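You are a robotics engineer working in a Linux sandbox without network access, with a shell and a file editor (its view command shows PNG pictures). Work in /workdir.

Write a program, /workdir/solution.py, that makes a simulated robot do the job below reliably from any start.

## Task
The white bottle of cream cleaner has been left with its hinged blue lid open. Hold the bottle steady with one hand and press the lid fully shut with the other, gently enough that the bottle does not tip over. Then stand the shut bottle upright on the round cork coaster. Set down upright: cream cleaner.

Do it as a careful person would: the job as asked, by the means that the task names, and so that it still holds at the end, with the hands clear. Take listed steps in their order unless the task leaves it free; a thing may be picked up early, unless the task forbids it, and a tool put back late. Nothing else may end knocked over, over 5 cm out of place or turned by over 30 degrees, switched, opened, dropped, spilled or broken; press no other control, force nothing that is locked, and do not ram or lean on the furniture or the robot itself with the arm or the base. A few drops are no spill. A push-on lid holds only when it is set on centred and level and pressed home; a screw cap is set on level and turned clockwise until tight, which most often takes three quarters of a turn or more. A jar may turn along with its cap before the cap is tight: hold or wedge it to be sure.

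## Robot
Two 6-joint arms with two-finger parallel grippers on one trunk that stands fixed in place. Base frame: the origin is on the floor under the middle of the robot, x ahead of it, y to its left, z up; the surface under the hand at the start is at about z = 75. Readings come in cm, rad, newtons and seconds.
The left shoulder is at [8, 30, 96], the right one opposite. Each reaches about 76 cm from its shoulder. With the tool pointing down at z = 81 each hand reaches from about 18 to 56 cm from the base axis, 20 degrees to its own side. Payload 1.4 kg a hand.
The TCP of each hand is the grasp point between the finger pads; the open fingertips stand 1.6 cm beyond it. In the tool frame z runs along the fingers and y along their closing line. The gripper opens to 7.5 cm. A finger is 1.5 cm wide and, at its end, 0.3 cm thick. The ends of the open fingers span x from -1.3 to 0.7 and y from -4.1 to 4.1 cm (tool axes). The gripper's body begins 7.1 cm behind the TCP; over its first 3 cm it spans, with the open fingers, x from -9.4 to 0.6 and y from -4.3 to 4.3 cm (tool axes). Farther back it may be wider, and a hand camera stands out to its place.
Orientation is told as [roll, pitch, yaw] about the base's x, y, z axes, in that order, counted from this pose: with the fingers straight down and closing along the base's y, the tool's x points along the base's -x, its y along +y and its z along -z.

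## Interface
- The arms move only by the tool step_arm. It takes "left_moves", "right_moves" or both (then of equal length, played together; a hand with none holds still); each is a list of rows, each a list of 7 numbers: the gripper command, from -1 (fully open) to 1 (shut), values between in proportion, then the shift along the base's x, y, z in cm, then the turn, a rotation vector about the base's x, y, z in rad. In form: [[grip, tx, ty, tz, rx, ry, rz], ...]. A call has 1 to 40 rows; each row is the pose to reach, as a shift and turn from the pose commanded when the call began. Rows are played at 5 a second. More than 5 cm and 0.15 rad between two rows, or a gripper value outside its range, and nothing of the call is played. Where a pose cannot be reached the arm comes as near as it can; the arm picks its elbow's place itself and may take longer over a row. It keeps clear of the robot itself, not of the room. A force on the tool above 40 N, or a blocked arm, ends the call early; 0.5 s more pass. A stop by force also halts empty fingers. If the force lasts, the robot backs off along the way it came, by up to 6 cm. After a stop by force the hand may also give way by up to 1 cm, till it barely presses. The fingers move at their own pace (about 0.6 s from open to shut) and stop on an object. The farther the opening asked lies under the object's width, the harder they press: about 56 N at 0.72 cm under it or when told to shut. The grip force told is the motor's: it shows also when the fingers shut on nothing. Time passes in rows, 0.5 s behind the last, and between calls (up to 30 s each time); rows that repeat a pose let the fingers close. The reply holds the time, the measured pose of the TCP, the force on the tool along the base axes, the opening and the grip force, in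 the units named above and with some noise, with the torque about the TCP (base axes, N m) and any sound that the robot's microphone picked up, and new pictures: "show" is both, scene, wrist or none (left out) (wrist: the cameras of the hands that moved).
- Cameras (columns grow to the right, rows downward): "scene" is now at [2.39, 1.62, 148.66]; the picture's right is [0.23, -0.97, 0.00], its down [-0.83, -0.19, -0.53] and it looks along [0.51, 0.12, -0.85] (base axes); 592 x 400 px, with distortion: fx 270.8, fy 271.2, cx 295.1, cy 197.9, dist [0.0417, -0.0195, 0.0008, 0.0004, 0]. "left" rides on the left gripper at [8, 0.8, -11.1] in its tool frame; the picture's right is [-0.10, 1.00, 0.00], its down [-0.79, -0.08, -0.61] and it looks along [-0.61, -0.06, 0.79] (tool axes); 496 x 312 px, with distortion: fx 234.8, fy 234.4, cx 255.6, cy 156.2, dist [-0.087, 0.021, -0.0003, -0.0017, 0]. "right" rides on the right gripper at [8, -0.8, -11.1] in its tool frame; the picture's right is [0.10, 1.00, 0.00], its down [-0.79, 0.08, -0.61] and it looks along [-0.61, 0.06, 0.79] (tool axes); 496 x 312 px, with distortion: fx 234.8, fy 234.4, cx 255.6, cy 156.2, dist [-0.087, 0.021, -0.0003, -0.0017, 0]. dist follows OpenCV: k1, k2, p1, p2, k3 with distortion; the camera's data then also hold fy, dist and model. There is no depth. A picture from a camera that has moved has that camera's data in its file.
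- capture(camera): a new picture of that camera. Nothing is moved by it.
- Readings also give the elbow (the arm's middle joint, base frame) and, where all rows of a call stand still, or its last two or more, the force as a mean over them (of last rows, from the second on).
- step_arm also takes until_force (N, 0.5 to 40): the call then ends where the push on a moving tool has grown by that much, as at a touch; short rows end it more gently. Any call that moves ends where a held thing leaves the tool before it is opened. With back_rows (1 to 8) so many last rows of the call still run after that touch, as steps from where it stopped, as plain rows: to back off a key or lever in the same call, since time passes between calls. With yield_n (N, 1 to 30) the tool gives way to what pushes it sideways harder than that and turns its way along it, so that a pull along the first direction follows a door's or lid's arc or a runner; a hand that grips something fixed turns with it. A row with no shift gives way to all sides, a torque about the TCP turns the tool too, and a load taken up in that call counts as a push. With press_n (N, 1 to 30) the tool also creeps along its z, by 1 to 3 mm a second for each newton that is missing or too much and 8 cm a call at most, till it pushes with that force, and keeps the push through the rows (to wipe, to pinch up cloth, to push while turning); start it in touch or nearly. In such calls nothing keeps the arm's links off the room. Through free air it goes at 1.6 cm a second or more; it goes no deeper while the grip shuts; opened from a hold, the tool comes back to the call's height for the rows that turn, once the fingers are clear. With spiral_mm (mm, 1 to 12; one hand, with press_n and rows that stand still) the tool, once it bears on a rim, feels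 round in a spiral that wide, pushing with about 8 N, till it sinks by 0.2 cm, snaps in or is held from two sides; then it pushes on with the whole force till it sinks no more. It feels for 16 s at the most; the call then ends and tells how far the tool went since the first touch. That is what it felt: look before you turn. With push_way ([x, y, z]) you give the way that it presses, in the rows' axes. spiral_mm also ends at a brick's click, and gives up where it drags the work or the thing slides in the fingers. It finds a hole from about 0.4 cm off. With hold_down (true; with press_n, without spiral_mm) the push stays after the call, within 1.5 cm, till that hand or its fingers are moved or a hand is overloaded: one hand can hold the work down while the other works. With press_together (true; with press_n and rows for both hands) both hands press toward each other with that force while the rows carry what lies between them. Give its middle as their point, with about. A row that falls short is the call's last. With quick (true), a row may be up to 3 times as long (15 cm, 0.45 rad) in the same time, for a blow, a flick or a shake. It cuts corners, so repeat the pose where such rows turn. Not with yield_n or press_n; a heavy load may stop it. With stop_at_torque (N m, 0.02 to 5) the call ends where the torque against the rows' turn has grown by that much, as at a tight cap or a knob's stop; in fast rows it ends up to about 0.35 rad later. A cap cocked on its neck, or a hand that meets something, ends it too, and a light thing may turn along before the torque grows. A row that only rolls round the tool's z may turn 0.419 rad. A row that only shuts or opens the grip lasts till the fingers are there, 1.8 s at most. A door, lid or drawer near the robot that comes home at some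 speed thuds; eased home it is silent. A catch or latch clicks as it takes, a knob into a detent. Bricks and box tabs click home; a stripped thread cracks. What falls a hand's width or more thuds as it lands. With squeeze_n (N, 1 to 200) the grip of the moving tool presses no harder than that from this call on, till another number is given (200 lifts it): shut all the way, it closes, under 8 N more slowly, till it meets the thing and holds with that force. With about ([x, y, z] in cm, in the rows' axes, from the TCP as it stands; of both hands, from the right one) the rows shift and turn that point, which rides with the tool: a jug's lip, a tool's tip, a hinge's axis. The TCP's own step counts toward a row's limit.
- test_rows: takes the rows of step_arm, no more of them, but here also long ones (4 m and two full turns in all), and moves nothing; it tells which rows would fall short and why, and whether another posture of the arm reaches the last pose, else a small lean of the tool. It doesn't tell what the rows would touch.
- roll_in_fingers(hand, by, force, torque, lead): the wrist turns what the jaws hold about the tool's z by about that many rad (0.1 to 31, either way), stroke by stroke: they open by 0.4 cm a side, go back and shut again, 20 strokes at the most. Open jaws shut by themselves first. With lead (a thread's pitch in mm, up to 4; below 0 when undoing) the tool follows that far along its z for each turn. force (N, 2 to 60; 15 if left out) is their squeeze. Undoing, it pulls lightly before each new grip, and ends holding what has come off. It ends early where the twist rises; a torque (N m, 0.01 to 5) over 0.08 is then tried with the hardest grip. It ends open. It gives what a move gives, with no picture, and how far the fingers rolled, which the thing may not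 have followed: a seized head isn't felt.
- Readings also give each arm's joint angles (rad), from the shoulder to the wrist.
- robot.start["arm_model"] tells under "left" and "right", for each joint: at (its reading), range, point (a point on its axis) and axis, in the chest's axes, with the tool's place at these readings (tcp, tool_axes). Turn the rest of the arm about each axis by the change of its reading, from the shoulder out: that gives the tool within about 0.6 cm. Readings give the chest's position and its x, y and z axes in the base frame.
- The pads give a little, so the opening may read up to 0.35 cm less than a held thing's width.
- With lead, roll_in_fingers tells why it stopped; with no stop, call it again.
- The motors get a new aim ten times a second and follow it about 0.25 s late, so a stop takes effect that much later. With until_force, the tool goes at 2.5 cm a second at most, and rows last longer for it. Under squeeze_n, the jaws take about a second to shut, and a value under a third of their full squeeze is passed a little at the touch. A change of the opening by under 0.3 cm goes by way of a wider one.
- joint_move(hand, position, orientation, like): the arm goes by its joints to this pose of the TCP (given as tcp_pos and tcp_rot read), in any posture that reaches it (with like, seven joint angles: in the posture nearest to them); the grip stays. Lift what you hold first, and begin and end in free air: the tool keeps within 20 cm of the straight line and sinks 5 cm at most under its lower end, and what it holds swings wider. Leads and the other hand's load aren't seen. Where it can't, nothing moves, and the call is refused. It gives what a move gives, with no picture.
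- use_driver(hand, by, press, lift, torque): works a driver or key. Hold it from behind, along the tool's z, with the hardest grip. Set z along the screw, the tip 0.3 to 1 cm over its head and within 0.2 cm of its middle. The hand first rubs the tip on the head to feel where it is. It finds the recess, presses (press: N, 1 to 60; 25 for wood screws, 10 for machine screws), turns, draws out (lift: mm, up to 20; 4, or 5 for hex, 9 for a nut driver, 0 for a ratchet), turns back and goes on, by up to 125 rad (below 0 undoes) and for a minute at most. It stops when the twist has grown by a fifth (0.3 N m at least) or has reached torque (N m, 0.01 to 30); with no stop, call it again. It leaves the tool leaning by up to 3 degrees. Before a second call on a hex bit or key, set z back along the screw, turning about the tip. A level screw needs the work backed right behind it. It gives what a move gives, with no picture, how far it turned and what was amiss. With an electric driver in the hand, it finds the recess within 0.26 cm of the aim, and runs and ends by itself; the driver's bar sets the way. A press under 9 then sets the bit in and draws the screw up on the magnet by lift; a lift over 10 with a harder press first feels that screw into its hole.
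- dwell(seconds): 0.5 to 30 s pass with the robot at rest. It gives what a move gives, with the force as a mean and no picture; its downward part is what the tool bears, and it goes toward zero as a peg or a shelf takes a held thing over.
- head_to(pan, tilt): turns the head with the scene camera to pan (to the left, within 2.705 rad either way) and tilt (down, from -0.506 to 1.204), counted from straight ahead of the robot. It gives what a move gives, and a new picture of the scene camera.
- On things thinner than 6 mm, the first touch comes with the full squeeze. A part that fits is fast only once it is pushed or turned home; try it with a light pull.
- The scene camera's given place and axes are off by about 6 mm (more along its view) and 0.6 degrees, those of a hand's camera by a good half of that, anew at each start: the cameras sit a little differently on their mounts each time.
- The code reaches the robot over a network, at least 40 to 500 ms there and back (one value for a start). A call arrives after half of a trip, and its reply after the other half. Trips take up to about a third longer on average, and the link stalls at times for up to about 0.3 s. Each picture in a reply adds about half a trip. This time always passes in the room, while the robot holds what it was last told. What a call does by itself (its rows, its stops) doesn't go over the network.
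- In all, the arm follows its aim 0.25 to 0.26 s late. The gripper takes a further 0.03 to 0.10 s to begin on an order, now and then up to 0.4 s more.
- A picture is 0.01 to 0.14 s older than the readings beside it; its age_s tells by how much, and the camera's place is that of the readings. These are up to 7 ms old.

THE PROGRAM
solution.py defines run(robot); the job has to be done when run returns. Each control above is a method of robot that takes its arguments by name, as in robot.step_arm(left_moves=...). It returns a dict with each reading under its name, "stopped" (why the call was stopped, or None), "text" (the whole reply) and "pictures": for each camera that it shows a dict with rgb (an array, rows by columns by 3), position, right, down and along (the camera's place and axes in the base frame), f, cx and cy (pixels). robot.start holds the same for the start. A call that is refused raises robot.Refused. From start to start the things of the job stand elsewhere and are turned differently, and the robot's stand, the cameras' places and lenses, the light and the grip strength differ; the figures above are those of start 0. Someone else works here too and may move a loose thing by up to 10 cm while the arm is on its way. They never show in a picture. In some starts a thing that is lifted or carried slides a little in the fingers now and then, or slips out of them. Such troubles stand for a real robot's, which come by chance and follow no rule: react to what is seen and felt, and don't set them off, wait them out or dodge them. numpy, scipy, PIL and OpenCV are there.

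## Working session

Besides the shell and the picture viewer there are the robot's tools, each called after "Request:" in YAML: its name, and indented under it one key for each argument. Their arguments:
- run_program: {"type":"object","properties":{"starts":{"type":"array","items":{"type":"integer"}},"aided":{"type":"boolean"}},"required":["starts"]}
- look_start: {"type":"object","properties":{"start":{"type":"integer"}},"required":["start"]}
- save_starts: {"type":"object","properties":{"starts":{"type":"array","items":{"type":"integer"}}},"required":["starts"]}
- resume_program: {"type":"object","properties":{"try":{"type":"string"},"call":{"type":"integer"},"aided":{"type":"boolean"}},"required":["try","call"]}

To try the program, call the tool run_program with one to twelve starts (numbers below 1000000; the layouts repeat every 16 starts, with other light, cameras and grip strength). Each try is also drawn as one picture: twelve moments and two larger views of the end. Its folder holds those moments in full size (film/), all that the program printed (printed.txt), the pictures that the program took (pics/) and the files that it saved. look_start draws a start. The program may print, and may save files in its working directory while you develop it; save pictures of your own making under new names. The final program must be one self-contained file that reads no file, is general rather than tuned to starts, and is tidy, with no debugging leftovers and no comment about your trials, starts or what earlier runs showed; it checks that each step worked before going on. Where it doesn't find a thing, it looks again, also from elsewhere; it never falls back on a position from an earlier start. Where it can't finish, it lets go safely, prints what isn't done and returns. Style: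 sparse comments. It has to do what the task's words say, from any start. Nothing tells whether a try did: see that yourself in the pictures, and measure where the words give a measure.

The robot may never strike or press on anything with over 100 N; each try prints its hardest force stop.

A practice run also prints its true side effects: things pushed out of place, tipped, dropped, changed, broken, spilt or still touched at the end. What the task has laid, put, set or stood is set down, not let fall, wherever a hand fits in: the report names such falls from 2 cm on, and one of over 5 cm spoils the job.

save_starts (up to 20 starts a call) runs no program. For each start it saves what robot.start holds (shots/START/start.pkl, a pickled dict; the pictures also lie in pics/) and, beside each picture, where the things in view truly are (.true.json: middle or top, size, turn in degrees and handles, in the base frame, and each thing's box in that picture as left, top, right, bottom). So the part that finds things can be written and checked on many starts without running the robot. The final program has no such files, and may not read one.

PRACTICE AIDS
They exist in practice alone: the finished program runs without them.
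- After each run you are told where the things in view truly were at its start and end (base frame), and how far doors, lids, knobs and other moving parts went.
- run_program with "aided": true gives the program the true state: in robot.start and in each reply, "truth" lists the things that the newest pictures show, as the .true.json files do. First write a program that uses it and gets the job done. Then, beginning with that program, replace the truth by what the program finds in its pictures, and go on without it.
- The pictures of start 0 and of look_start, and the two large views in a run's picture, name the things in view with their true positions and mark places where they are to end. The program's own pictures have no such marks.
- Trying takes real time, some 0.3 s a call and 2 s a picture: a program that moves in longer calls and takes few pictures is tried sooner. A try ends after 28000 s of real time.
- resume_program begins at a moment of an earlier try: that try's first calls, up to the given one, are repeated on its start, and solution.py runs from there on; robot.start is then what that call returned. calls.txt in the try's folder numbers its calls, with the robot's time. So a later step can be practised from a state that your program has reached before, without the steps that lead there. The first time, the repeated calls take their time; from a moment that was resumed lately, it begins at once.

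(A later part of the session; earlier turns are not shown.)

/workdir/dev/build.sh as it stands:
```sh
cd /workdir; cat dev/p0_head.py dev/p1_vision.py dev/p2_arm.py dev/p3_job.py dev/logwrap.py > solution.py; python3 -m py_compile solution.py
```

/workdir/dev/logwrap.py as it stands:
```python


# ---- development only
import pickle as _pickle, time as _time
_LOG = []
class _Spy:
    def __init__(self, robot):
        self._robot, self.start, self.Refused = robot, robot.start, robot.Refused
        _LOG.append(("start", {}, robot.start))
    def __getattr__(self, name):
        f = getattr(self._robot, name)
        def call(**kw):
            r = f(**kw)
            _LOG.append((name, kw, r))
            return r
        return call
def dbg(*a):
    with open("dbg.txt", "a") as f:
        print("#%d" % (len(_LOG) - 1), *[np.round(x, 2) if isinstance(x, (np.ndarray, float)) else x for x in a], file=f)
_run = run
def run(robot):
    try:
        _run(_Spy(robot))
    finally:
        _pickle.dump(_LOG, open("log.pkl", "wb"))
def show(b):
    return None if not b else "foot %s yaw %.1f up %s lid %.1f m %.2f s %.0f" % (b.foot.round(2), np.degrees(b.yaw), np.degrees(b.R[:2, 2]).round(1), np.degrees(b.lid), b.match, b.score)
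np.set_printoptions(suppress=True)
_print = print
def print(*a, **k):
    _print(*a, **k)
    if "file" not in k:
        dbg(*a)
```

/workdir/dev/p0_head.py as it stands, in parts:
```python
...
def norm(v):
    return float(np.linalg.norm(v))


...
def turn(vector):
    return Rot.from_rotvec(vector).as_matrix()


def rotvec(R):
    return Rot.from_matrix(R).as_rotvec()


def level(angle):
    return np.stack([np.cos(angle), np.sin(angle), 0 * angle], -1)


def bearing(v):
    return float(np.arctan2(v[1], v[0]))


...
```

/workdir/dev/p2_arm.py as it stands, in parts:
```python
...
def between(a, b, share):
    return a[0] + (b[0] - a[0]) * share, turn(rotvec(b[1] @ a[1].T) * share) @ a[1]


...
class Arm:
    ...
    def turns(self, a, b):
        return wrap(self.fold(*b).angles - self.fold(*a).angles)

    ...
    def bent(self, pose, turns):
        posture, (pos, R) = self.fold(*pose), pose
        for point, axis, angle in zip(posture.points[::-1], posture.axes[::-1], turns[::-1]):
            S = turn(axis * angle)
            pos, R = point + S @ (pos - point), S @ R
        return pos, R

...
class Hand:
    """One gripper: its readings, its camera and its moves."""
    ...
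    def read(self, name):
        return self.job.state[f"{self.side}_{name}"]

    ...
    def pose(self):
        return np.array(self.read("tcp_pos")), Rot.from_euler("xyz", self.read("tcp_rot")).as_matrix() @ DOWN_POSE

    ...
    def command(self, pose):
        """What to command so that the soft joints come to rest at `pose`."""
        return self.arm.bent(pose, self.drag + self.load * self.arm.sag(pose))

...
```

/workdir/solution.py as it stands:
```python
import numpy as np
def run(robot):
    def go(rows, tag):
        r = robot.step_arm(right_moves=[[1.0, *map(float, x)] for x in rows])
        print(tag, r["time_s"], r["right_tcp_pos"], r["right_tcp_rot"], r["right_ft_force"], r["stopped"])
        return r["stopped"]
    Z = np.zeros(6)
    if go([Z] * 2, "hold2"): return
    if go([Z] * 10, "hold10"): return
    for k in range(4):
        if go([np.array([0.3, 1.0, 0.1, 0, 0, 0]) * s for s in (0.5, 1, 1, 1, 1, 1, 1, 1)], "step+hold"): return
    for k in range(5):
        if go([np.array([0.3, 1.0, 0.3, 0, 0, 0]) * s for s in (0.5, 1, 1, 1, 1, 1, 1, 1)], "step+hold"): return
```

Request:
resume_program:
  try: "007_start6"
  call: 34

```text
start 6: the program ran to its end; ended at 65 s after 3 calls; force stops 0; side effects: cream cleaner is still touched; picture: runs/008_start6/film.png
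truly, at the start (base frame, cm): cream cleaner middle [46.6, -1.5, 85.3], turned 72.0 degrees; cream cleaner flip lid middle [44.7, -0.9, 97.7], turned to 80.0 degrees (shut 0.0, open 150.0); coaster top [51.4, 12.5, 75.6], turned -98.0 degrees; mug middle [61.5, -30.0, 79.7], turned -125.0 degrees; coaster middle [51.4, 12.5, 75.3], turned -98.0 degrees; sundries drawer middle [49.7, -35.2, 63.8], slid to 0.0 (shut 0.0, open 31.0); cutlery drawer middle [49.7, 23.5, 63.8], slid to 0.0 (shut 0.0, open 31.0); tea bag middle [62.5, -46.5, 76.1]; saucer middle [62.5, -46.5, 76.0], turned -90.0 degrees; sugar bowl lid middle [62.0, -63.5, 82.6], turned -90.0 degrees; sugar bowl middle [62.0, -63.5, 78.2], turned -90.0 degrees; white tray middle [77.6, 47.9, 75.8], turned -87.0 degrees; face cloth middle [77.4, 49.3, 76.4], its own corners [[63.9, 44.6, 77.3], [64.1, 53.7, 77.3], [90.3, 53.6, 77.0], [90.0, 44.4, 76.7]], 36% lying open
truly, at the end (base frame, cm): cream cleaner middle [49.5, 8.0, 86.0], turned 70.0 degrees; cream cleaner flip lid middle [49.8, 8.7, 96.7], turned to -0.0 degrees (shut 0.0, open 150.0); coaster top [51.4, 12.5, 75.6], turned -98.0 degrees; coaster middle [51.4, 12.5, 75.3], turned -98.0 degrees; cutlery drawer middle [49.7, 23.5, 63.8], slid to 0.0 (shut 0.0, open 31.0); kettle lid middle [84.1, 19.7, 92.5], turned -13.0 degrees; water bottle middle [82.4, -8.9, 85.4], turned 162.0 degrees; bottle cap middle [82.4, -8.9, 95.5], turned 162.0 degrees; kettle base middle [83.9, 19.8, 76.1], turned -13.0 degrees; steel kettle middle [86.6, 19.2, 85.2], turned -13.0 degrees; mug middle [61.5, -30.0, 79.7], turned -125.0 degrees; kettle switch middle [93.0, 17.7, 94.3], turned to 0.0 degrees (shut 0.0, open 14.0)
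truly, parts that move: cream cleaner flip lid turns from 0 (shut) to 150 (open) degrees: 80 at the start, -0 to 80 on the way, -0 at the end; sundries drawer slides from 0 (shut) to 310 (open) mm: 0 at the start, 0 to 0 on the way, 0 at the end; cutlery drawer slides from 0 (shut) to 310 (open) mm: 0 at the start, 0 to 0 on the way, 0 at the end; kettle switch turns from 0 (shut) to 14 (open) degrees: 0 at the start, 0 to 0 on the way, 0 at the end
hold2 59.5 [47.8, 8.09, 91.02] [-0.017, -1.342, 1.213] [-5.1, -2.5, -5.7] None
hold10 62.2 [47.8, 8.11, 91.03] [-0.017, -1.344, 1.215] [-4.0, -3.9, -5.8] None
step+hold 64.9 [47.99, 8.84, 90.19] [0.046, -1.316, 1.15] [0.7, -0.3, -0.8] stopped in row 8 (right hand): the arm was blocked; the commanded pose is now the measured one
```

```bash
cd /workdir; sh dev/build.sh; for s in 006_start0 007_start1 007_start2 007_start3 007_start6 007_start7 007_start12; do echo $s; f=runs/$s/dbg.txt; [ -f $f ] || f=runs/$s/printed.txt; grep -E " grip | lift | over | down |survey|released|Trouble" $f | cut -c1-150 | awk 'NR<=2 || NR>=5' | head -16; done
```

```text
006_start0
#3 survey foot [45.5   0.12 74.81] yaw 168.3 up [0.2 0.2] lid 78.6 m 0.68 s 77 [41.25 15.18 75.6 ]
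#15 grip 4.53 16.4 foot [46.05  0.54 76.33] yaw 166.4 up [-0.5  1.5] lid 80.4 m 0.72 s 34 [-0.15  0.14 12.48]
#34 grip 4.5 33.1 foot [45.61  0.9  77.47] yaw 166.7 up [0.5 0.5] lid -0.0 m 0.61 s 31 [-0.16  0.16 12.47]
#34 lift 1.04 6.7
#36 grip 4.5 32.8 foot [46.09  0.6  78.42] yaw 166.7 up [-0.6  1.5] lid -0.0 m 0.64 s 33 [-0.14  0.13 12.47]
#36 lift 2.07 6.89
#38 grip 4.5 34.0 foot [44.58  5.9  78.23] yaw 159.8 up [-0.2  1.1] lid -0.0 m 0.64 s 33 [-0.16  0.16 12.45]
#40 grip 4.5 33.3 foot [43.17 10.69 78.62] yaw 153.4 up [-0.4  2. ] lid -0.0 m 0.63 s 29 [-0.15  0.15 12.47]
#42 grip 4.5 33.4 foot [41.46 15.98 78.22] yaw 147.6 up [0.5 1.1] lid -0.0 m 0.64 s 29 [-0.17  0.19 12.53]
#43 over foot [41.68 14.75 75.33] yaw 147.4 up [1.8 1.4] lid -0.0 m 0.63 s 66 None expected [41.05 15.3  76.88]
Trouble: the coaster isn't where it was
#45 down foot [41.84 15.76 76.72] yaw 147.2 up [-2.   2.1] lid -0.0 m 0.64 s 29 76.35 -1.95
#47 released foot [41.7  15.84 76.76] yaw 147.6 up [-1.8  0. ] lid -0.0 m 0.63 s 34
#50 survey foot [41.16 14.86 74.85] yaw 147.5 up [ 0.3 -0.1] lid -2.4 m 0.78 s 97 None
#51 survey foot [41.36 14.44 74.86] yaw 147.1 up [0.1 0.2] lid -3.5 m 0.77 s 93 None
#52 survey foot [41.09 15.58 74.86] yaw 147.3 up [ 0.4 -0.4] lid -2.9 m 0.83 s 102 None
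007_start1
#3 survey foot [43.54 -6.06 74.9 ] yaw -179.4 up [0.1 0.1] lid 78.0 m 0.79 s 81 [39.72  5.06 75.6 ]
#15 grip 4.54 20.3 foot [40.31 -8.06 76.65] yaw -178.5 up [-1.4  7.1] lid 80.8 m 0.67 s 34 [-0.03  0.21 12.22]
#35 grip 4.07 29.6 None None
#35 Trouble: the bottle isn't properly in the fingers
#37 down foot [ 44.63 -10.58  81.28] yaw -171.5 up [-7.2 10.1] lid -0.0 m 0.60 s 32 76.62 -6.49
#39 released foot [41.43 -9.82 79.97] yaw -174.2 up [-4.4  6.3] lid -0.0 m 0.44 s 21
#42 survey foot [44.79 -8.19 74.9 ] yaw -175.6 up [0.1 0.1] lid -5.7 m 0.91 s 70 [39.72  5.06 75.6 ]
#56 grip 4.49 20.5 foot [44.01 -9.2  73.74] yaw -177.5 up [4.  4.3] lid -1.9 m 0.58 s 30 [-0.14 -0.09 12.02]
#57 grip 4.49 20.5 foot [44.01 -9.2  73.74] yaw -177.6 up [4.  4.3] lid -1.9 m 0.58 s 30 [-0.14 -0.09 12.02]
#61 grip 4.47 30.3 foot [43.52 -9.55 75.19] yaw -177.9 up [5.1 5. ] lid -1.9 m 0.57 s 31 [-0.2  -0.09 12.03]
#61 lift 1.38 6.83
#63 grip 4.47 29.6 foot [41.78 -4.98 75.52] yaw -150.8 up [2.8 5.9] lid -1.9 m 0.49 s 29 [-0.32 -0.   12.12]
#65 grip 4.45 28.8 foot [40.85  0.38 75.83] yaw -125.0 up [1.5 4.9] lid -1.9 m 0.48 s 23 [-0.47  0.04 12.39]
#67 grip 4.45 28.7 foot [39.84  5.26 75.92] yaw -97.8 up [1.3 4.5] lid -1.9 m 0.56 s 24 [-0.36  0.11 12.28]
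#68 over foot [39.81  5.33 76.81] yaw -96.4 up [-1.4  2.6] lid -0.1 m 0.72 s 66 [39.62  5.18 75.6 ] expected [39.8   5.39 76.81]
#70 down foot [40.11  5.76 75.04] yaw -97.2 up [3.3 3.2] lid -1.9 m 0.56 s 24 73.74 -0.96
007_start2
#3 survey foot [48.82 -2.13 74.84] yaw -13.6 up [0.2 0.1] lid 80.2 m 0.79 s 85 [44.19 24.79 75.6 ]
#11 grip 4.53 19.6 foot [49.29 -1.4  74.99] yaw -12.5 up [0.2 1.8] lid 80.7 m 0.77 s 34 [-0.17 -0.22 11.84]
#32 grip 4.53 30.0 foot [48.95 -0.98 75.92] yaw -13.0 up [1.5 0.6] lid -0.0 m 0.67 s 29 [-0.22 -0.23 11.86]
#32 lift 0.8 6.55
#34 grip 4.53 29.9 foot [49.27 -1.39 77.  ] yaw -12.7 up [0.1 1.5] lid -0.0 m 0.67 s 29 [-0.15 -0.25 11.92]
#34 lift 1.98 7.0
#36 grip 4.53 29.4 foot [47.89  5.56 76.66] yaw -15.1 up [0.7 1.4] lid -0.0 m 0.66 s 30 [-0.2  -0.24 11.88]
#38 grip 4.53 29.3 foot [47.09 12.07 77.45] yaw -17.8 up [-0.3  2.1] lid -0.0 m 0.67 s 33 [-0.19 -0.22 11.76]
#40 grip 4.53 29.7 foot [45.43 19.34 76.66] yaw -19.3 up [1.4 1.4] lid -0.0 m 0.67 s 36 [-0.23 -0.27 11.91]
#42 grip 4.53 29.7 foot [44.67 25.76 76.7 ] yaw -23.8 up [0.7 1.6] lid -0.0 m 0.64 s 32 [-0.23 -0.28 12.38]
#43 over foot [44.32 24.7  76.46] yaw -25.1 up [1.4 1.3] lid -0.1 m 0.71 s 69 [44.35 24.71 75.6 ] expected [44.21 24.69 76.46]
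#45 down foot [44.27 25.7  75.33] yaw -24.2 up [0.2 1.7] lid -0.0 m 0.64 s 32 75.01 -0.71
#47 released foot [44.07 25.71 75.28] yaw -25.3 up [0.7 0.8] lid -0.0 m 0.69 s 40
#50 survey foot [44.16 25.04 74.85] yaw -24.9 up [0.2 0. ] lid 1.4 m 0.91 s 105 [44.09 24.83 75.6 ]
007_start3
#3 survey foot [ 48.24 -10.96  74.93] yaw -76.8 up [-0.1 -0.4] lid 76.5 m 0.92 s 127 [48.33  4.68 75.6 ]
#11 grip 4.54 21.3 foot [ 46.89 -11.19  74.88] yaw -76.9 up [1.8 0.5] lid 79.9 m 0.67 s 33 [ 0.16  0.03 12.32]
#31 grip 4.54 30.4 foot [ 46.51 -10.94  75.43] yaw -76.3 up [ 2.9 -0.2] lid 0.0 m 0.58 s 33 [ 0.22  0.07 12.32]
#31 lift 0.45 6.58
#33 grip 4.54 30.5 foot [ 46.86 -11.27  76.65] yaw -76.1 up [2.  0.5] lid 0.0 m 0.58 s 33 [ 0.2   0.06 12.35]
#33 lift 1.74 6.77
#35 grip 4.54 30.8 foot [46.84 -5.98 77.08] yaw -76.1 up [2.2 1.2] lid 0.0 m 0.61 s 34 [ 0.24  0.05 12.39]
#37 grip 4.54 30.3 foot [47.3  -0.69 76.99] yaw -76.1 up [1.6 0.4] lid 0.0 m 0.60 s 32 [ 0.14  0.06 12.37]
#39 grip 4.54 30.8 foot [47.08  4.87 76.61] yaw -76.0 up [2.1 0.2] lid 0.0 m 0.59 s 33 [ 0.2   0.04 12.4 ]
#40 over foot [48.65  4.86 76.47] yaw -75.5 up [ 0.7 -0.2] lid -0.0 m 0.75 s 75 [48.19  4.69 75.6 ] expected [48.05  4.89 76.47]
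#42 grip 4.54 30.6 foot [46.81  4.61 77.11] yaw -76.0 up [1.6 0.6] lid 0.0 m 0.59 s 34 [ 0.18  0.03 12.44]
#43 over foot [48.26  4.86 77.01] yaw -75.7 up [0.5 0.1] lid -0.0 m 0.76 s 76 [48.18  4.71 75.6 ] expected [48.24  4.65 77.01]
#45 down foot [46.11  4.62 75.14] yaw -75.8 up [3.  0.3] lid 0.0 m 0.59 s 34 74.89 0.89
#47 released foot [46.17  4.72 75.16] yaw -75.7 up [ 1.7 -0.4] lid 0.0 m 0.60 s 42
#50 survey foot [47.93  4.8  74.97] yaw -75.0 up [ 0.1 -0.3] lid -0.9 m 0.90 s 106 [48.22  4.67 75.6 ]
007_start6
#3 survey foot [47.26 -0.99 74.86] yaw 71.6 up [ 0.1 -0.2] lid 80.8 m 0.64 s 89 [51.94 13.   75.6 ]
#13 grip 4.55 17.6 foot [45.15 -0.17 77.56] yaw 70.9 up [-1.9 -3.3] lid 80.3 m 0.84 s 35 [-0.1  -0.12 11.62]
#31 grip 4.54 34.9 foot [45.29 -0.27 79.23] yaw 70.1 up [-1.9 -4. ] lid -0.0 m 0.67 s 33 [ 0.02 -0.17 11.52]
#31 lift 1.67 6.09
#33 grip 4.54 36.1 foot [46.85  4.31 80.03] yaw 70.8 up [-2.8 -3.9] lid -0.0 m 0.70 s 33 [ 0.02 -0.17 11.52]
#35 grip 4.54 35.4 foot [47.94  8.73 79.57] yaw 69.8 up [-1.7 -3.5] lid -0.0 m 0.71 s 32 [ 0.04 -0.16 11.48]
#36 Trouble: the right arm was stopped: stopped in row 6 (right hand): the arm was blocked; the commanded pose is now the measured one
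#38 down foot [49.56 13.76 78.21] yaw 70.9 up [-2.  -4.7] lid -0.0 m 0.71 s 32 77.51 -0.52
#40 released foot [49.34 13.81 78.75] yaw 69.5 up [-1.2 -5.9] lid -0.0 m 0.68 s 34
007_start7
#3 survey foot [41.77 -3.5  74.94] yaw 18.8 up [ 0.  -0.2] lid 80.1 m 0.82 s 88 [48.83 10.4  75.6 ]
#13 grip 4.48 18.2 foot [43.38 -4.92 73.43] yaw 19.4 up [2.9 2.9] lid 80.0 m 0.74 s 30 [-0.12  0.53 11.92]
#31 grip 4.48 33.4 foot [43.13 -5.27 74.78] yaw 19.6 up [3.7 4. ] lid -0.0 m 0.65 s 30 [-0.1   0.52 11.89]
#31 lift 1.28 6.41
#33 grip 4.48 32.5 foot [43.49 -4.89 75.44] yaw 19.6 up [3.  2.9] lid 0.0 m 0.65 s 30 [-0.1   0.51 11.94]
#33 lift 2.0 6.52
#35 grip 4.48 33.8 foot [45.83 -0.18 75.59] yaw 33.1 up [2.2 4.2] lid 0.0 m 0.61 s 31 [-0.04  0.52 11.95]
#37 grip 4.48 33.8 foot [48.4   4.87 75.55] yaw 46.7 up [2.2 3.3] lid 0.0 m 0.63 s 31 [-0.03  0.47 11.94]
#39 grip 4.48 33.3 foot [51.05  9.56 75.47] yaw 59.4 up [2.3 3.8] lid 0.0 m 0.59 s 27 [-0.01  0.49 11.95]
#40 over foot [49.41 10.25 76.8 ] yaw 59.8 up [0.7 1.5] lid -0.1 m 0.42 s 35 [48.66 10.36 75.6 ] expected [48.84 10.32 76.8 ]
#42 grip 4.48 34.0 foot [50.06  9.55 74.84] yaw 59.9 up [3.6 4. ] lid 0.0 m 0.62 s 28 [-0.05  0.48 11.98]
#43 over foot [48.72 10.08 76.15] yaw 59.5 up [1.3 1.4] lid -0.1 m 0.43 s 42 [48.7  10.33 75.6 ] expected [48.4  10.26 76.15]
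#45 down foot [50.03  9.61 74.1 ] yaw 59.9 up [3.  3.2] lid 0.0 m 0.62 s 28 73.42 -0.06
#47 released foot [50.1   9.74 74.19] yaw 59.1 up [2.2 2.1] lid 0.0 m 0.65 s 35
#50 survey foot [49.02 10.69 75.02] yaw 59.1 up [-0. -0.] lid -0.2 m 0.66 s 83 [48.83 10.39 75.6 ]
007_start12
#3 survey foot [55.84 -6.95 74.71] yaw 25.7 up [0.3 0. ] lid 79.5 m 0.67 s 95 [69.46  2.22 75.6 ]
#11 grip 4.51 16.5 foot [54.52 -4.85 76.81] yaw 22.6 up [-1.4 -5.1] lid 80.3 m 0.60 s 24 [ 0.44  0.24 12.84]
#28 Trouble: the right arm was stopped: stopped in row 6 (right hand): the arm was blocked; the commanded pose is now the measured one
#30 down foot [54.29 -5.05 76.5 ] yaw 21.5 up [-1.  -5.1] lid 0.0 m 0.59 s 25 76.84 1.19
#31 down foot [54.81 -4.81 76.61] yaw 21.6 up [-2.2 -5.7] lid 0.0 m 0.59 s 25 76.84 0.26
#33 released foot [55.15 -5.2  77.06] yaw 20.9 up [-2.4 -5.6] lid 0.0 m 0.68 s 34
```

```bash
cd /workdir; cat > solution.py <<'E'
import numpy as np
def run(robot):
    aim = np.zeros(6)
    def go(rows, tag):
        nonlocal aim
        r = robot.step_arm(right_moves=[[1.0, *map(float, x)] for x in rows])
        aim = aim + rows[-1]
        lead = aim[:3] - (np.array(r["right_tcp_pos"]) - robot.start["right_tcp_pos"])
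        print(tag, r["time_s"], r["right_tcp_pos"], r["right_tcp_rot"], r["right_ft_force"], "more lead", lead.round(2), r["stopped"])
        return r["stopped"]
    def P(x, y, z, pitch=0.0):
        return np.array([x, y, z, -0.93 * pitch, 0.36 * pitch, 0])
    if go([P(0, 0, 2), P(0, 0, 4), P(0, 0, 5), P(0, 0, 5), P(0, 0, 5), P(0, 0, 5), P(0, 0, 5), P(0, 0, 3.5), P(0, 0, 2.5)], "up, hold, relax"): return
    if go([P(0, 0, -1), P(0, 0, -2), P(0, 0, -3)], "down"): return
    for relax in (2.0, 1.5, 1.0, 0.5, 0.0):
        if go([P(0.3, 1, 2), P(0.5, 1.5, 3), P(0.5, 1.5, 3), P(0.5, 1.5, 3), P(0.5, 1.5, 3 - relax)], "relax %.1f" % relax): return
        if go([P(0, 0, -1), P(0, 0, -2 + relax), P(0, 0, -3 + relax)], "down"): return
E
```

```text
(no output)
```

Request:
resume_program:
  try: "007_start6"
  call: 34

```text
start 6: the program ran to its end; ended at 61 s after 1 calls; force stops 0; side effects: cream cleaner is still touched; picture: runs/009_start6/film.png
truly, at the start (base frame, cm): cream cleaner middle [46.6, -1.5, 85.3], turned 72.0 degrees; cream cleaner flip lid middle [44.7, -0.9, 97.7], turned to 80.0 degrees (shut 0.0, open 150.0); coaster top [51.4, 12.5, 75.6], turned -98.0 degrees; mug middle [61.5, -30.0, 79.7], turned -125.0 degrees; coaster middle [51.4, 12.5, 75.3], turned -98.0 degrees; sundries drawer middle [49.7, -35.2, 63.8], slid to 0.0 (shut 0.0, open 31.0); cutlery drawer middle [49.7, 23.5, 63.8], slid to 0.0 (shut 0.0, open 31.0); tea bag middle [62.5, -46.5, 76.1]; saucer middle [62.5, -46.5, 76.0], turned -90.0 degrees; sugar bowl lid middle [62.0, -63.5, 82.6], turned -90.0 degrees; sugar bowl middle [62.0, -63.5, 78.2], turned -90.0 degrees; white tray middle [77.6, 47.9, 75.8], turned -87.0 degrees; face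 cloth middle [77.4, 49.3, 76.4], its own corners [[63.9, 44.6, 77.3], [64.1, 53.7, 77.3], [90.3, 53.6, 77.0], [90.0, 44.4, 76.7]], 36% lying open
truly, at the end (base frame, cm): cream cleaner middle [48.1, 6.2, 85.7], turned 69.0 degrees; cream cleaner flip lid middle [49.4, 7.5, 96.2], turned to -0.0 degrees (shut 0.0, open 150.0); coaster top [51.5, 12.7, 75.6], turned -98.0 degrees; coaster middle [51.5, 12.7, 75.3], turned -98.0 degrees; cutlery drawer middle [49.7, 23.5, 63.8], slid to 0.0 (shut 0.0, open 31.0); water bottle middle [82.4, -8.9, 85.4], turned 162.0 degrees; bottle cap middle [82.4, -8.9, 95.5], turned 162.0 degrees; kettle lid middle [84.1, 19.7, 92.5], turned -13.0 degrees; mug middle [61.5, -30.0, 79.7], turned -125.0 degrees; kettle base middle [83.9, 19.8, 76.1], turned -13.0 degrees; steel kettle middle [86.6, 19.2, 85.2], turned -13.0 degrees
truly, parts that move: cream cleaner flip lid turns from 0 (shut) to 150 (open) degrees: 80 at the start, -0 to 80 on the way, -0 at the end; sundries drawer slides from 0 (shut) to 310 (open) mm: 0 at the start, 0 to 0 on the way, 0 at the end; cutlery drawer slides from 0 (shut) to 310 (open) mm: 0 at the start, 0 to 0 on the way, 0 at the end
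up, hold, relax 61.4 [46.98, 7.2, 89.86] [0.221, -1.214, 0.965] [0.0, 0.5, -3.4] more lead [0.78 0.83 3.68] stopped in row 9 (right hand): the arm was blocked; the commanded pose is now the measured one
```

```bash
cd /workdir; cat > dev/x.py <<'E'
def dbg(*a): pass
class J: pass
def run(robot):
    np.set_printoptions(precision=3, suppress=True, linewidth=200)
    job = J(); job.robot, job.state = robot, robot.start
    import pickle
    st = robot.start
    if "arm_model" not in st:
        st = dict(st, arm_model=MODEL); robot.start = st
    h = Hand(job, "right"); h.grip = 1.0
    h.load = 6.09; h.drag = np.array([1, 1, -1, 1, 1, 1]) * FRICTION; h.aim = h.command(h.pose)
    def go(aims, tag, **opt):
        rows = [[1.0, *map(float, np.r_[p - h.aim[0], rotvec(R @ h.aim[1].T)])] for p, R in aims]
        t = job.state["time_s"]
        job.state = r = robot.step_arm(right_moves=rows, **opt)
        h.aim = aims[-1]
        print(tag, "dt %.1f" % (r["time_s"] - t - 0.2 * len(rows)), r["right_tcp_pos"], "lead %.2f %.3f" % (norm(h.aim[0] - h.pose[0]), norm(rotvec(h.aim[1] @ h.pose[1].T))),
              h.arm.turns(h.pose, h.aim)[1:4], "Fz", r["right_ft_force"][2], "STOP" if r["stopped"] else "")
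        if r["stopped"]:
            h.aim = h.pose
        return r["stopped"]
    def sh(*v): return h.aim[0] + np.array(v, float), h.aim[1]
    for v in [(0, 0, -0.05), (0, 0, 0.05), (-0.3, -1, 0), (-0.3, -1, 0), (-0.3, -1, 0), (0, 0, 1), (0, 0, 1), (0, 0, 1), (0, 0, -1), (0.3, 1, 0), (0.3, 1, 0), (0.3, 1, 0), (0.3, 1, 0), (0.3, 1, 0), (0.3, 1, 0)]:
        if go([sh(*v)] * 2, str(v)): break
    else:
        return
    base = h.pose
    for w in (2, 4, 5, 5.5, 6, 6.5, 7, 7.5, 8, 8.5, 9):
        if go([h.arm.bent(base, w * h.arm.sag(base))] * 2, "up %.1f" % w): break
    base = h.pose
    for w in (2, 4, 5, 5.5, 6, 6.5, 7, 7.5, 8, 8.5, 9, 10, 11, 12):
        if go([h.arm.bent(base, -w * h.arm.sag(base))] * 2, "down %.1f" % w): break
E
python3 - <<'E'
import pickle
L=pickle.load(open('/workdir/runs/007_start6/log.pkl','rb'))
s=''.join(open(f'/workdir/dev/{f}.py').read() for f in ('p0_head','p1_vision','p2_arm','x'))+"\nMODEL=%r\n"%L[0][2]['arm_model']
open('/workdir/solution.py','w').write(s)
E
```

```text
(no output)
```

Request:
resume_program:
  try: "007_start6"
  call: 34

```text
start 6: the program ran to its end; ended at 85 s after 25 calls; force stops 0; side effects: cream cleaner is still touched; picture: runs/010_start6/film.png
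truly, at the start (base frame, cm): cream cleaner middle [46.6, -1.5, 85.3], turned 72.0 degrees; cream cleaner flip lid middle [44.7, -0.9, 97.7], turned to 80.0 degrees (shut 0.0, open 150.0); coaster top [51.4, 12.5, 75.6], turned -98.0 degrees; mug middle [61.5, -30.0, 79.7], turned -125.0 degrees; coaster middle [51.4, 12.5, 75.3], turned -98.0 degrees; sundries drawer middle [49.7, -35.2, 63.8], slid to 0.0 (shut 0.0, open 31.0); cutlery drawer middle [49.7, 23.5, 63.8], slid to 0.0 (shut 0.0, open 31.0); tea bag middle [62.5, -46.5, 76.1]; saucer middle [62.5, -46.5, 76.0], turned -90.0 degrees; sugar bowl lid middle [62.0, -63.5, 82.6], turned -90.0 degrees; sugar bowl middle [62.0, -63.5, 78.2], turned -90.0 degrees; white tray middle [77.6, 47.9, 75.8], turned -87.0 degrees; face cloth middle [77.4, 49.3, 76.4], its own corners [[63.9, 44.6, 77.3], [64.1, 53.7, 77.3], [90.3, 53.6, 77.0], [90.0, 44.4, 76.7]], 36% lying open
truly, at the end (base frame, cm): cream cleaner middle [47.4, 3.8, 85.4], turned 68.0 degrees; cream cleaner flip lid middle [48.1, 4.2, 96.2], turned to -0.0 degrees (shut 0.0, open 150.0); coaster top [51.4, 12.5, 75.6], turned -98.0 degrees; coaster middle [51.4, 12.5, 75.3], turned -98.0 degrees; cutlery drawer middle [49.7, 23.5, 63.8], slid to 0.0 (shut 0.0, open 31.0); mug middle [61.5, -30.0, 79.7], turned -125.0 degrees; water bottle middle [82.4, -8.9, 85.4], turned 162.0 degrees; bottle cap middle [82.4, -8.9, 95.5], turned 162.0 degrees; kettle lid middle [84.1, 19.7, 92.5], turned -13.0 degrees; kettle base middle [83.9, 19.8, 76.1], turned -13.0 degrees; steel kettle middle [86.6, 19.2, 85.2], turned -13.0 degrees
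truly, parts that move: cream cleaner flip lid turns from 0 (shut) to 150 (open) degrees: 80 at the start, -0 to 80 on the way, -0 at the end; sundries drawer slides from 0 (shut) to 310 (open) mm: 0 at the start, 0 to 0 on the way, 0 at the end; cutlery drawer slides from 0 (shut) to 310 (open) mm: 0 at the start, 0 to 0 on the way, 0 at the end
(0, 0, -0.05) dt 0.6 [47.83, 8.07, 91.01] lead 5.87 0.184 [-0.034 -0.034 -0.117] Fz -5.6 
(0, 0, 0.05) dt 0.7 [47.85, 8.08, 91.04] lead 5.88 0.183 [-0.035 -0.034 -0.114] Fz -5.4 
(-0.3, -1, 0) dt 0.6 [47.67, 7.59, 90.54] lead 6.25 0.197 [-0.057 -0.011 -0.125] Fz -8.2 
(-0.3, -1, 0) dt 0.6 [47.54, 6.62, 90.55] lead 6.22 0.198 [-0.063 -0.004 -0.127] Fz -10.1 
(-0.3, -1, 0) dt 0.6 [47.09, 5.57, 90.32] lead 6.47 0.207 [-0.064 -0.011 -0.126] Fz -10.5 
(0, 0, 1) dt 0.7 [46.99, 5.51, 90.91] lead 6.89 0.211 [-0.068 -0.021 -0.117] Fz -10.2 
(0, 0, 1) dt 1.1 [46.14, 4.87, 89.59] lead 9.39 0.294 [-0.078 -0.043 -0.166] Fz -2.8 STOP
up 2.0 dt 0.6 [46.16, 4.9, 89.71] lead 1.70 0.057 [-0.01  -0.008 -0.039] Fz -4.8 
up 4.0 dt 0.6 [46.3, 4.91, 89.75] lead 3.44 0.107 [-0.027 -0.016 -0.066] Fz -4.8 
up 5.0 dt 0.6 [46.6, 5.08, 90.27] lead 3.76 0.117 [-0.032 -0.014 -0.071] Fz -5.2 
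up 5.5 dt 1.1 [46.37, 4.9, 89.47] lead 5.06 0.159 [-0.042 -0.019 -0.097] Fz -1.9 STOP
down 2.0 dt 0.6 [46.32, 4.9, 89.4] lead 1.75 0.056 [0.013 0.008 0.037] Fz 0.6 
down 4.0 dt 0.6 [46.29, 4.87, 89.29] lead 3.45 0.113 [0.024 0.015 0.076] Fz 1.8 
down 5.0 dt 0.6 [46.25, 4.89, 89.24] lead 4.30 0.145 [0.028 0.018 0.099] Fz 2.6 
down 5.5 dt 0.7 [46.23, 4.88, 89.23] lead 4.73 0.158 [0.032 0.021 0.104] Fz 2.3 
down 6.0 dt 0.6 [46.17, 4.93, 89.17] lead 5.13 0.173 [0.034 0.021 0.117] Fz 4.4 
down 6.5 dt 0.6 [46.12, 4.92, 89.15] lead 5.54 0.190 [0.038 0.019 0.134] Fz 4.4 
down 7.0 dt 0.6 [46.17, 4.79, 89.11] lead 5.93 0.203 [0.041 0.021 0.139] Fz 5.8 
down 7.5 dt 0.6 [46.12, 4.84, 89.09] lead 6.36 0.217 [0.044 0.024 0.147] Fz 5.0 
down 8.0 dt 0.6 [46.07, 4.8, 89.06] lead 6.75 0.229 [0.05  0.025 0.15 ] Fz 4.7 
down 8.5 dt 0.6 [46.07, 4.78, 89.03] lead 7.17 0.241 [0.053 0.029 0.156] Fz 6.2 
down 9.0 dt 0.7 [46.04, 4.81, 89.01] lead 7.60 0.256 [0.056 0.03  0.166] Fz 6.6 
down 10.0 dt 0.6 [45.96, 4.78, 88.92] lead 8.37 0.283 [0.062 0.033 0.182] Fz 7.2 
down 11.0 dt 0.6 [45.93, 4.69, 88.83] lead 9.14 0.304 [0.069 0.04  0.189] Fz 8.5 
down 12.0 dt 0.6 [45.94, 4.56, 88.75] lead 9.92 0.332 [0.076 0.039 0.213] Fz 9.9
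```

```bash
cd /workdir; cat > dev/x.py <<'E'
def dbg(*a): pass
class J: pass
def run(robot):
    np.set_printoptions(precision=3, suppress=True, linewidth=200)
    job = J(); job.robot, job.state = robot, robot.start
    st = robot.start
    if "arm_model" not in st:
        st = dict(st, arm_model=MODEL); robot.start = st
    h = Hand(job, SIDE); h.grip = 1.0
    h.load = 6.2; h.aim = h.command(h.pose)
    home = h.pose[0] + np.array([-1, -3, 0.5]), h.pose[1]
    def go(aims, tag, **opt):
        rows = [[1.0, *map(float, np.r_[p - h.aim[0], rotvec(R @ h.aim[1].T)])] for p, R in aims]
        t = job.state["time_s"]
        job.state = r = robot.step_arm(**{SIDE + "_moves": rows}, **opt)
        h.aim = aims[-1]
        extra = [l for l in r["text"].split("\n")[-2:] if not l.startswith(("head", "chest", "stop"))]
        print(tag, "dt %.1f" % (r["time_s"] - t - 0.2 * len(rows)), (h.pose[0] - home[0]).round(1), "lead %.2f %.3f" % (norm(h.aim[0] - h.pose[0]), norm(rotvec(h.aim[1] @ h.pose[1].T))),
              "Fz", r[SIDE + "_ft_force"][2], "STOP" if r["stopped"] else "", extra or "")
        if r["stopped"]:
            h.aim = h.pose[0] + 1.2 * UP, h.pose[1]
        return r["stopped"]
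    def sh(*v): return h.aim[0] + np.array(v, float), h.aim[1]
    def lin(goal, n): return [between(h.aim, goal, (k + 1) / n) for k in range(n)]
    def relift():
        for _ in range(4):
            if not go(lin(h.command(home), 4), "  relift"):
                h.aim = h.command(h.pose)
                if abs(h.pose[0][2] - home[0][2]) < 0.8: return True
    relift()
    for k, opt in enumerate([dict(yield_n=30), dict(until_force=40), dict(quick=True), dict(stop_at_torque=5), {}]):
        for s in (1, -1):
            if go([sh(0.3 * s, s, 0.5 * s)] * 6, "step+hold %s" % opt):
                if not relift(): return
                break
E
cat > dev/mkx.py <<'E'
import pickle,sys
L=pickle.load(open(f'/workdir/runs/{sys.argv[1]}/log.pkl','rb'))
s=''.join(open(f'/workdir/dev/{f}.py').read() for f in ('p0_head','p1_vision','p2_arm','x'))+"\nMODEL=%r\nSIDE=%r\n"%(L[0][2]['arm_model'],sys.argv[2])
open('/workdir/solution.py','w').write(s)
E
python3 dev/mkx.py 007_start6 right
```

```text
(no output)
```

Request:
resume_program:
  try: "007_start6"
  call: 34

```text
start 6: the program ran to its end; ended at 77 s after 10 calls; force stops 0; side effects: cream cleaner is still touched; picture: runs/011_start6/film.png
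truly, at the start (base frame, cm): cream cleaner middle [46.6, -1.5, 85.3], turned 72.0 degrees; cream cleaner flip lid middle [44.7, -0.9, 97.7], turned to 80.0 degrees (shut 0.0, open 150.0); coaster top [51.4, 12.5, 75.6], turned -98.0 degrees; mug middle [61.5, -30.0, 79.7], turned -125.0 degrees; coaster middle [51.4, 12.5, 75.3], turned -98.0 degrees; sundries drawer middle [49.7, -35.2, 63.8], slid to 0.0 (shut 0.0, open 31.0); cutlery drawer middle [49.7, 23.5, 63.8], slid to 0.0 (shut 0.0, open 31.0); tea bag middle [62.5, -46.5, 76.1]; saucer middle [62.5, -46.5, 76.0], turned -90.0 degrees; sugar bowl lid middle [62.0, -63.5, 82.6], turned -90.0 degrees; sugar bowl middle [62.0, -63.5, 78.2], turned -90.0 degrees; white tray middle [77.6, 47.9, 75.8], turned -87.0 degrees; face cloth middle [77.4, 49.3, 76.4], its own corners [[63.9, 44.6, 77.3], [64.1, 53.7, 77.3], [90.3, 53.6, 77.0], [90.0, 44.4, 76.7]], 36% lying open
truly, at the end (base frame, cm): cream cleaner middle [48.2, 4.2, 85.3], turned 67.0 degrees; cream cleaner flip lid middle [48.2, 4.2, 96.0], turned to -0.0 degrees (shut 0.0, open 150.0); coaster top [51.4, 12.5, 75.6], turned -98.0 degrees; coaster middle [51.4, 12.5, 75.3], turned -98.0 degrees; cutlery drawer middle [49.7, 23.5, 63.8], slid to 0.0 (shut 0.0, open 31.0); water bottle middle [82.4, -8.9, 85.4], turned 162.0 degrees; mug middle [61.5, -30.0, 79.7], turned -125.0 degrees; bottle cap middle [82.4, -8.9, 95.5], turned 162.0 degrees; kettle lid middle [84.1, 19.7, 92.5], turned -13.0 degrees; kettle base middle [83.9, 19.8, 76.1], turned -13.0 degrees; steel kettle middle [86.6, 19.2, 85.2], turned -13.0 degrees
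truly, parts that move: cream cleaner flip lid turns from 0 (shut) to 150 (open) degrees: 80 at the start, -0 to 80 on the way, -0 at the end; sundries drawer slides from 0 (shut) to 310 (open) mm: 0 at the start, 0 to 0 on the way, 0 at the end; cutlery drawer slides from 0 (shut) to 310 (open) mm: 0 at the start, 0 to 0 on the way, 0 at the end
  relift dt 0.6 [ 0.1  0.3 -1.3] lead 7.01 0.218 Fz -9.7  
  relift dt 0.6 [ 0.1  0.1 -0. ] lead 5.77 0.188 Fz -9.2  
step+hold {'yield_n': 30} dt 1.1 [-0.4 -0.1 -1.9] lead 8.54 0.282 Fz -2.2 STOP 
  relift dt 0.6 [0.9 0.7 0.8] lead 4.78 0.116 Fz -3.6  
  relift dt 0.6 [ 0.   0.3 -0.5] lead 6.22 0.185 Fz -10.3  
step+hold {'until_force': 40} dt 1.1 [-0.3  0.2 -2.1] lead 8.13 0.264 Fz -1.2 STOP 
  relift dt 1.2 [-0.2  0.1 -2.2] lead 7.99 0.233 Fz -2.5 STOP 
  relift dt 1.1 [-0.  -0.2 -2.4] lead 8.13 0.221 Fz -2.2 STOP 
  relift dt 1.2 [-0.  -0.1 -2.5] lead 8.20 0.222 Fz -2.2 STOP 
  relift dt 1.1 [ 0.  -0.1 -2.5] lead 8.27 0.218 Fz -1.7 STOP
```

```bash
cd /workdir; python3 - <<'E'
s=open('dev/x.py').read()
a=s.index("    relift()\n    for k")
s=s[:a]+'''    home = h.pose
    h.load = 6.7; h.drag = -FRICTION * np.array([0, 1, 1, -1, 0, 0]); h.aim = h.command(h.pose)
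    for v in [(0, 0, 0.5), (0, 0, 0.5), (0, 0, 0.5), (0, 0, -1.5), (0.7, -0.7, 0), (0.7, -0.7, 0), (0.7, -0.7, 0), (0, 0, 1), (0, 0, 1), (0, 0, 1), (1, -1, 0), (1, -1, 0), (1, -1, 0), (0, 0, 1), (0, 0, 1), (0, 0, 1)]:
        if go([sh(*v)] * 6, "step+hold %s" % (v,)): break
'''
open('dev/x.py','w').write(s)
E
python3 dev/mkx.py 007_start3 left
```

```text
(no output)
```

Request:
resume_program:
  try: "007_start3"
  call: 32

```text
start 3: the program ran to its end; ended at 91 s after 16 calls; force stops 0; side effects: cream cleaner is still touched; picture: runs/012_start3/film.png
truly, at the start (base frame, cm): cream cleaner middle [47.5, -11.1, 85.3], turned -77.0 degrees; cream cleaner flip lid middle [49.5, -10.6, 97.7], turned to 80.0 degrees (shut 0.0, open 150.0); coaster top [47.7, 4.5, 75.6], turned -80.0 degrees; coaster middle [47.7, 4.5, 75.3], turned -80.0 degrees; mug middle [66.5, -40.0, 79.7], turned -125.0 degrees; sundries drawer middle [54.7, -45.2, 63.8], slid to 0.0 (shut 0.0, open 31.0); cutlery drawer middle [54.7, 13.5, 63.8], slid to 0.0 (shut 0.0, open 31.0); tea bag middle [67.5, -56.5, 76.1]; saucer middle [67.5, -56.5, 76.0], turned -90.0 degrees
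truly, at the end (base frame, cm): cream cleaner middle [53.0, -16.6, 92.4], turned -77.0 degrees; cream cleaner flip lid middle [53.0, -16.7, 103.1], turned to -0.0 degrees (shut 0.0, open 150.0); coaster top [47.7, 4.5, 75.6], turned -80.0 degrees; coaster middle [47.7, 4.5, 75.3], turned -80.0 degrees; mug middle [66.5, -40.0, 79.7], turned -125.0 degrees; bottle cap middle [87.4, -18.9, 95.5], turned 162.0 degrees; water bottle middle [87.4, -18.9, 85.4], turned 162.0 degrees; sundries drawer middle [54.7, -45.2, 63.8], slid to 0.0 (shut 0.0, open 31.0); cutlery drawer middle [54.7, 13.5, 63.8], slid to 0.0 (shut 0.0, open 31.0); kettle lid middle [89.1, 9.7, 92.5], turned -13.0 degrees
truly, parts that move: cream cleaner flip lid turns from 0 (shut) to 150 (open) degrees: 80 at the start, -0 to 80 on the way, -0 at the end; sundries drawer slides from 0 (shut) to 310 (open) mm: 0 at the start, 0 to 0 on the way, 0 at the end; cutlery drawer slides from 0 (shut) to 310 (open) mm: 0 at the start, 0 to 0 on the way, 0 at the end
step+hold (0, 0, 0.5) dt 0.8 [0.  0.  0.8] lead 7.01 0.203 Fz -9.7  
step+hold (0, 0, 0.5) dt 0.7 [0. 0. 1.] lead 7.25 0.207 Fz -10.4  
step+hold (0, 0, 0.5) dt 0.8 [ 0.1 -0.   1.6] lead 7.12 0.205 Fz -9.6  
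step+hold (0, 0, -1.5) dt 0.7 [ 0.3 -0.2  2. ] lead 5.26 0.181 Fz -5.9  
step+hold (0.7, -0.7, 0) dt 0.8 [ 0.8 -0.6  2. ] lead 5.35 0.176 Fz -6.3  
step+hold (0.7, -0.7, 0) dt 0.7 [ 1.5 -1.4  1.9] lead 5.44 0.171 Fz -5.3  
step+hold (0.7, -0.7, 0) dt 0.8 [ 2.2 -2.1  1.8] lead 5.50 0.173 Fz -5.4  
step+hold (0, 0, 1) dt 0.7 [ 2.2 -2.1  1.9] lead 6.37 0.188 Fz -7.2  
step+hold (0, 0, 1) dt 0.8 [ 2.3 -2.1  2. ] lead 7.21 0.203 Fz -8.5  
step+hold (0, 0, 1) dt 0.8 [ 2.3 -2.1  2.5] lead 7.69 0.211 Fz -9.9  
step+hold (1, -1, 0) dt 0.7 [ 3.6 -3.2  5.4] lead 4.88 0.163 Fz -5.8  
step+hold (1, -1, 0) dt 0.8 [ 4.4 -4.1  4.2] lead 6.11 0.185 Fz -7.5  
step+hold (1, -1, 0) dt 0.7 [ 5.5 -5.1  4.5] lead 5.78 0.174 Fz -6.8  
step+hold (0, 0, 1) dt 0.7 [ 5.6 -5.3  5. ] lead 6.14 0.181 Fz -7.2  
step+hold (0, 0, 1) dt 0.8 [ 5.6 -5.3  5.3] lead 6.82 0.193 Fz -6.7  
step+hold (0, 0, 1) dt 0.7 [ 5.7 -5.4  5.8] lead 7.30 0.200 Fz -8.4
```

```bash
cd /workdir; python3 - <<'E'
s=open('dev/x.py').read()
a=s.index("    home = h.pose\n")
s=s[:a]+'''    home = h.pose
    h.load = 6.09; h.drag = np.array([1, 1, -1, 1, 1, 1]) * FRICTION; h.aim = h.command(h.pose)
    out = level(bearing(home[0] - h.arm.base))
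    across = np.cross(UP, out)
    start = home[0] - BACK * out + RISE * UP, turn(across * deg(DIP)) @ home[1]
    h.drag = np.zeros(6)
    if go(lin(h.command(start), 20), "to start"): return
    for k in range(24):
        if go([sh(*(1.5 * out + 0.15 * UP))] * 6, "fwd %d" % k): break
'''
s=s.replace('''"Fz", r[SIDE''','''h.arm.turns(h.pose, h.aim)[1:5], "Fz", r[SIDE''')
open('dev/x.py','w').write(s+"BACK, RISE, DIP = 18, 3, 0\n")
E
python3 dev/mkx.py 007_start6 right
```

```text
(no output)
```

Request:
resume_program:
  try: "007_start6"
  call: 34

```text
start 6: the program ran to its end; ended at 91 s after 16 calls; force stops 0; side effects: cream cleaner is still touched; picture: runs/013_start6/film.png
truly, at the start (base frame, cm): cream cleaner middle [46.6, -1.5, 85.3], turned 72.0 degrees; cream cleaner flip lid middle [44.7, -0.9, 97.7], turned to 80.0 degrees (shut 0.0, open 150.0); coaster top [51.4, 12.5, 75.6], turned -98.0 degrees; mug middle [61.5, -30.0, 79.7], turned -125.0 degrees; coaster middle [51.4, 12.5, 75.3], turned -98.0 degrees; sundries drawer middle [49.7, -35.2, 63.8], slid to 0.0 (shut 0.0, open 31.0); cutlery drawer middle [49.7, 23.5, 63.8], slid to 0.0 (shut 0.0, open 31.0); tea bag middle [62.5, -46.5, 76.1]; saucer middle [62.5, -46.5, 76.0], turned -90.0 degrees; sugar bowl lid middle [62.0, -63.5, 82.6], turned -90.0 degrees; sugar bowl middle [62.0, -63.5, 78.2], turned -90.0 degrees; white tray middle [77.6, 47.9, 75.8], turned -87.0 degrees; face cloth middle [77.4, 49.3, 76.4], its own corners [[63.9, 44.6, 77.3], [64.1, 53.7, 77.3], [90.3, 53.6, 77.0], [90.0, 44.4, 76.7]], 36% lying open
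truly, at the end (base frame, cm): cream cleaner middle [51.5, 8.7, 86.3], turned 69.0 degrees; cream cleaner flip lid middle [52.7, 10.3, 96.8], turned to -0.0 degrees (shut 0.0, open 150.0); coaster top [51.4, 12.5, 75.6], turned -98.0 degrees; coaster middle [51.4, 12.5, 75.3], turned -98.0 degrees; cutlery drawer middle [49.7, 23.5, 63.8], slid to 0.0 (shut 0.0, open 31.0); kettle lid middle [84.1, 19.7, 92.5], turned -13.0 degrees; water bottle middle [82.4, -8.9, 85.4], turned 162.0 degrees; kettle base middle [83.9, 19.8, 76.1], turned -13.0 degrees; steel kettle middle [86.6, 19.2, 85.2], turned -13.0 degrees; bottle cap middle [82.4, -8.9, 95.5], turned 162.0 degrees; mug middle [61.5, -30.0, 79.7], turned -125.0 degrees; kettle switch middle [93.0, 17.7, 94.3], turned to 0.0 degrees (shut 0.0, open 14.0)
truly, parts that move: cream cleaner flip lid turns from 0 (shut) to 150 (open) degrees: 80 at the start, -0 to 80 on the way, -0 at the end; sundries drawer slides from 0 (shut) to 310 (open) mm: 0 at the start, 0 to 0 on the way, 0 at the end; cutlery drawer slides from 0 (shut) to 310 (open) mm: 0 at the start, 0 to 0 on the way, 0 at the end; kettle switch turns from 0 (shut) to 14 (open) degrees: 0 at the start, 0 to 0 on the way, 0 at the end
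to start dt 0.6 [-12.7 -12.    2.8] lead 4.51 0.181 [-0.049 -0.013 -0.107  0.037] Fz -9.7  
fwd 0 dt 0.6 [-12.  -11.4   3.1] lead 4.51 0.174 [-0.023 -0.033 -0.107  0.028] Fz -6.0  
fwd 1 dt 0.6 [-10.7 -10.4   3.2] lead 4.53 0.171 [-0.029 -0.028 -0.104  0.026] Fz -6.2  
fwd 2 dt 0.6 [-9.6 -9.4  3.2] lead 4.66 0.171 [-0.031 -0.029 -0.104  0.024] Fz -5.5  
fwd 3 dt 0.6 [-8.6 -8.3  3.2] lead 4.83 0.172 [-0.029 -0.033 -0.102  0.028] Fz -6.4  
fwd 4 dt 0.7 [-7.6 -7.3  3.1] lead 5.04 0.172 [-0.032 -0.036 -0.098  0.026] Fz -6.7  
fwd 5 dt 0.6 [-6.5 -6.4  3.1] lead 5.24 0.174 [-0.032 -0.04  -0.096  0.029] Fz -6.9  
fwd 6 dt 0.6 [-5.3 -5.3  3.1] lead 5.32 0.177 [-0.036 -0.032 -0.105  0.026] Fz -6.3  
fwd 7 dt 0.6 [-4.  -4.3  3.2] lead 5.35 0.176 [-0.038 -0.03  -0.104  0.028] Fz -5.9  
fwd 8 dt 0.6 [-2.9 -3.4  3.2] lead 5.54 0.177 [-0.039 -0.032 -0.102  0.024] Fz -6.3  
fwd 9 dt 0.6 [-1.9 -2.4  3.3] lead 5.64 0.178 [-0.036 -0.036 -0.103  0.025] Fz -6.8  
fwd 10 dt 0.6 [-0.7 -1.4  3.3] lead 5.76 0.180 [-0.035 -0.037 -0.103  0.026] Fz -6.6  
fwd 11 dt 0.7 [ 0.3 -0.4  3.3] lead 5.94 0.182 [-0.034 -0.042 -0.103  0.023] Fz -6.7  
fwd 12 dt 0.6 [1.5 0.7 3.2] lead 6.11 0.182 [-0.041 -0.037 -0.101  0.024] Fz -6.7  
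fwd 13 dt 0.6 [2.6 1.7 3.3] lead 6.18 0.186 [-0.038 -0.037 -0.107  0.027] Fz -6.4  
fwd 14 dt 1.1 [ 2.6  1.8 -0.5] lead 10.37 0.314 [-0.064 -0.057 -0.19   0.038] Fz -3.5 STOP
```

```bash
cd /workdir; sed -i 's/^BACK, RISE, DIP = .*/BACK, RISE, DIP = 14, 4, 35/' dev/x.py; python3 dev/mkx.py 007_start6 right
```

```text
(no output)
```

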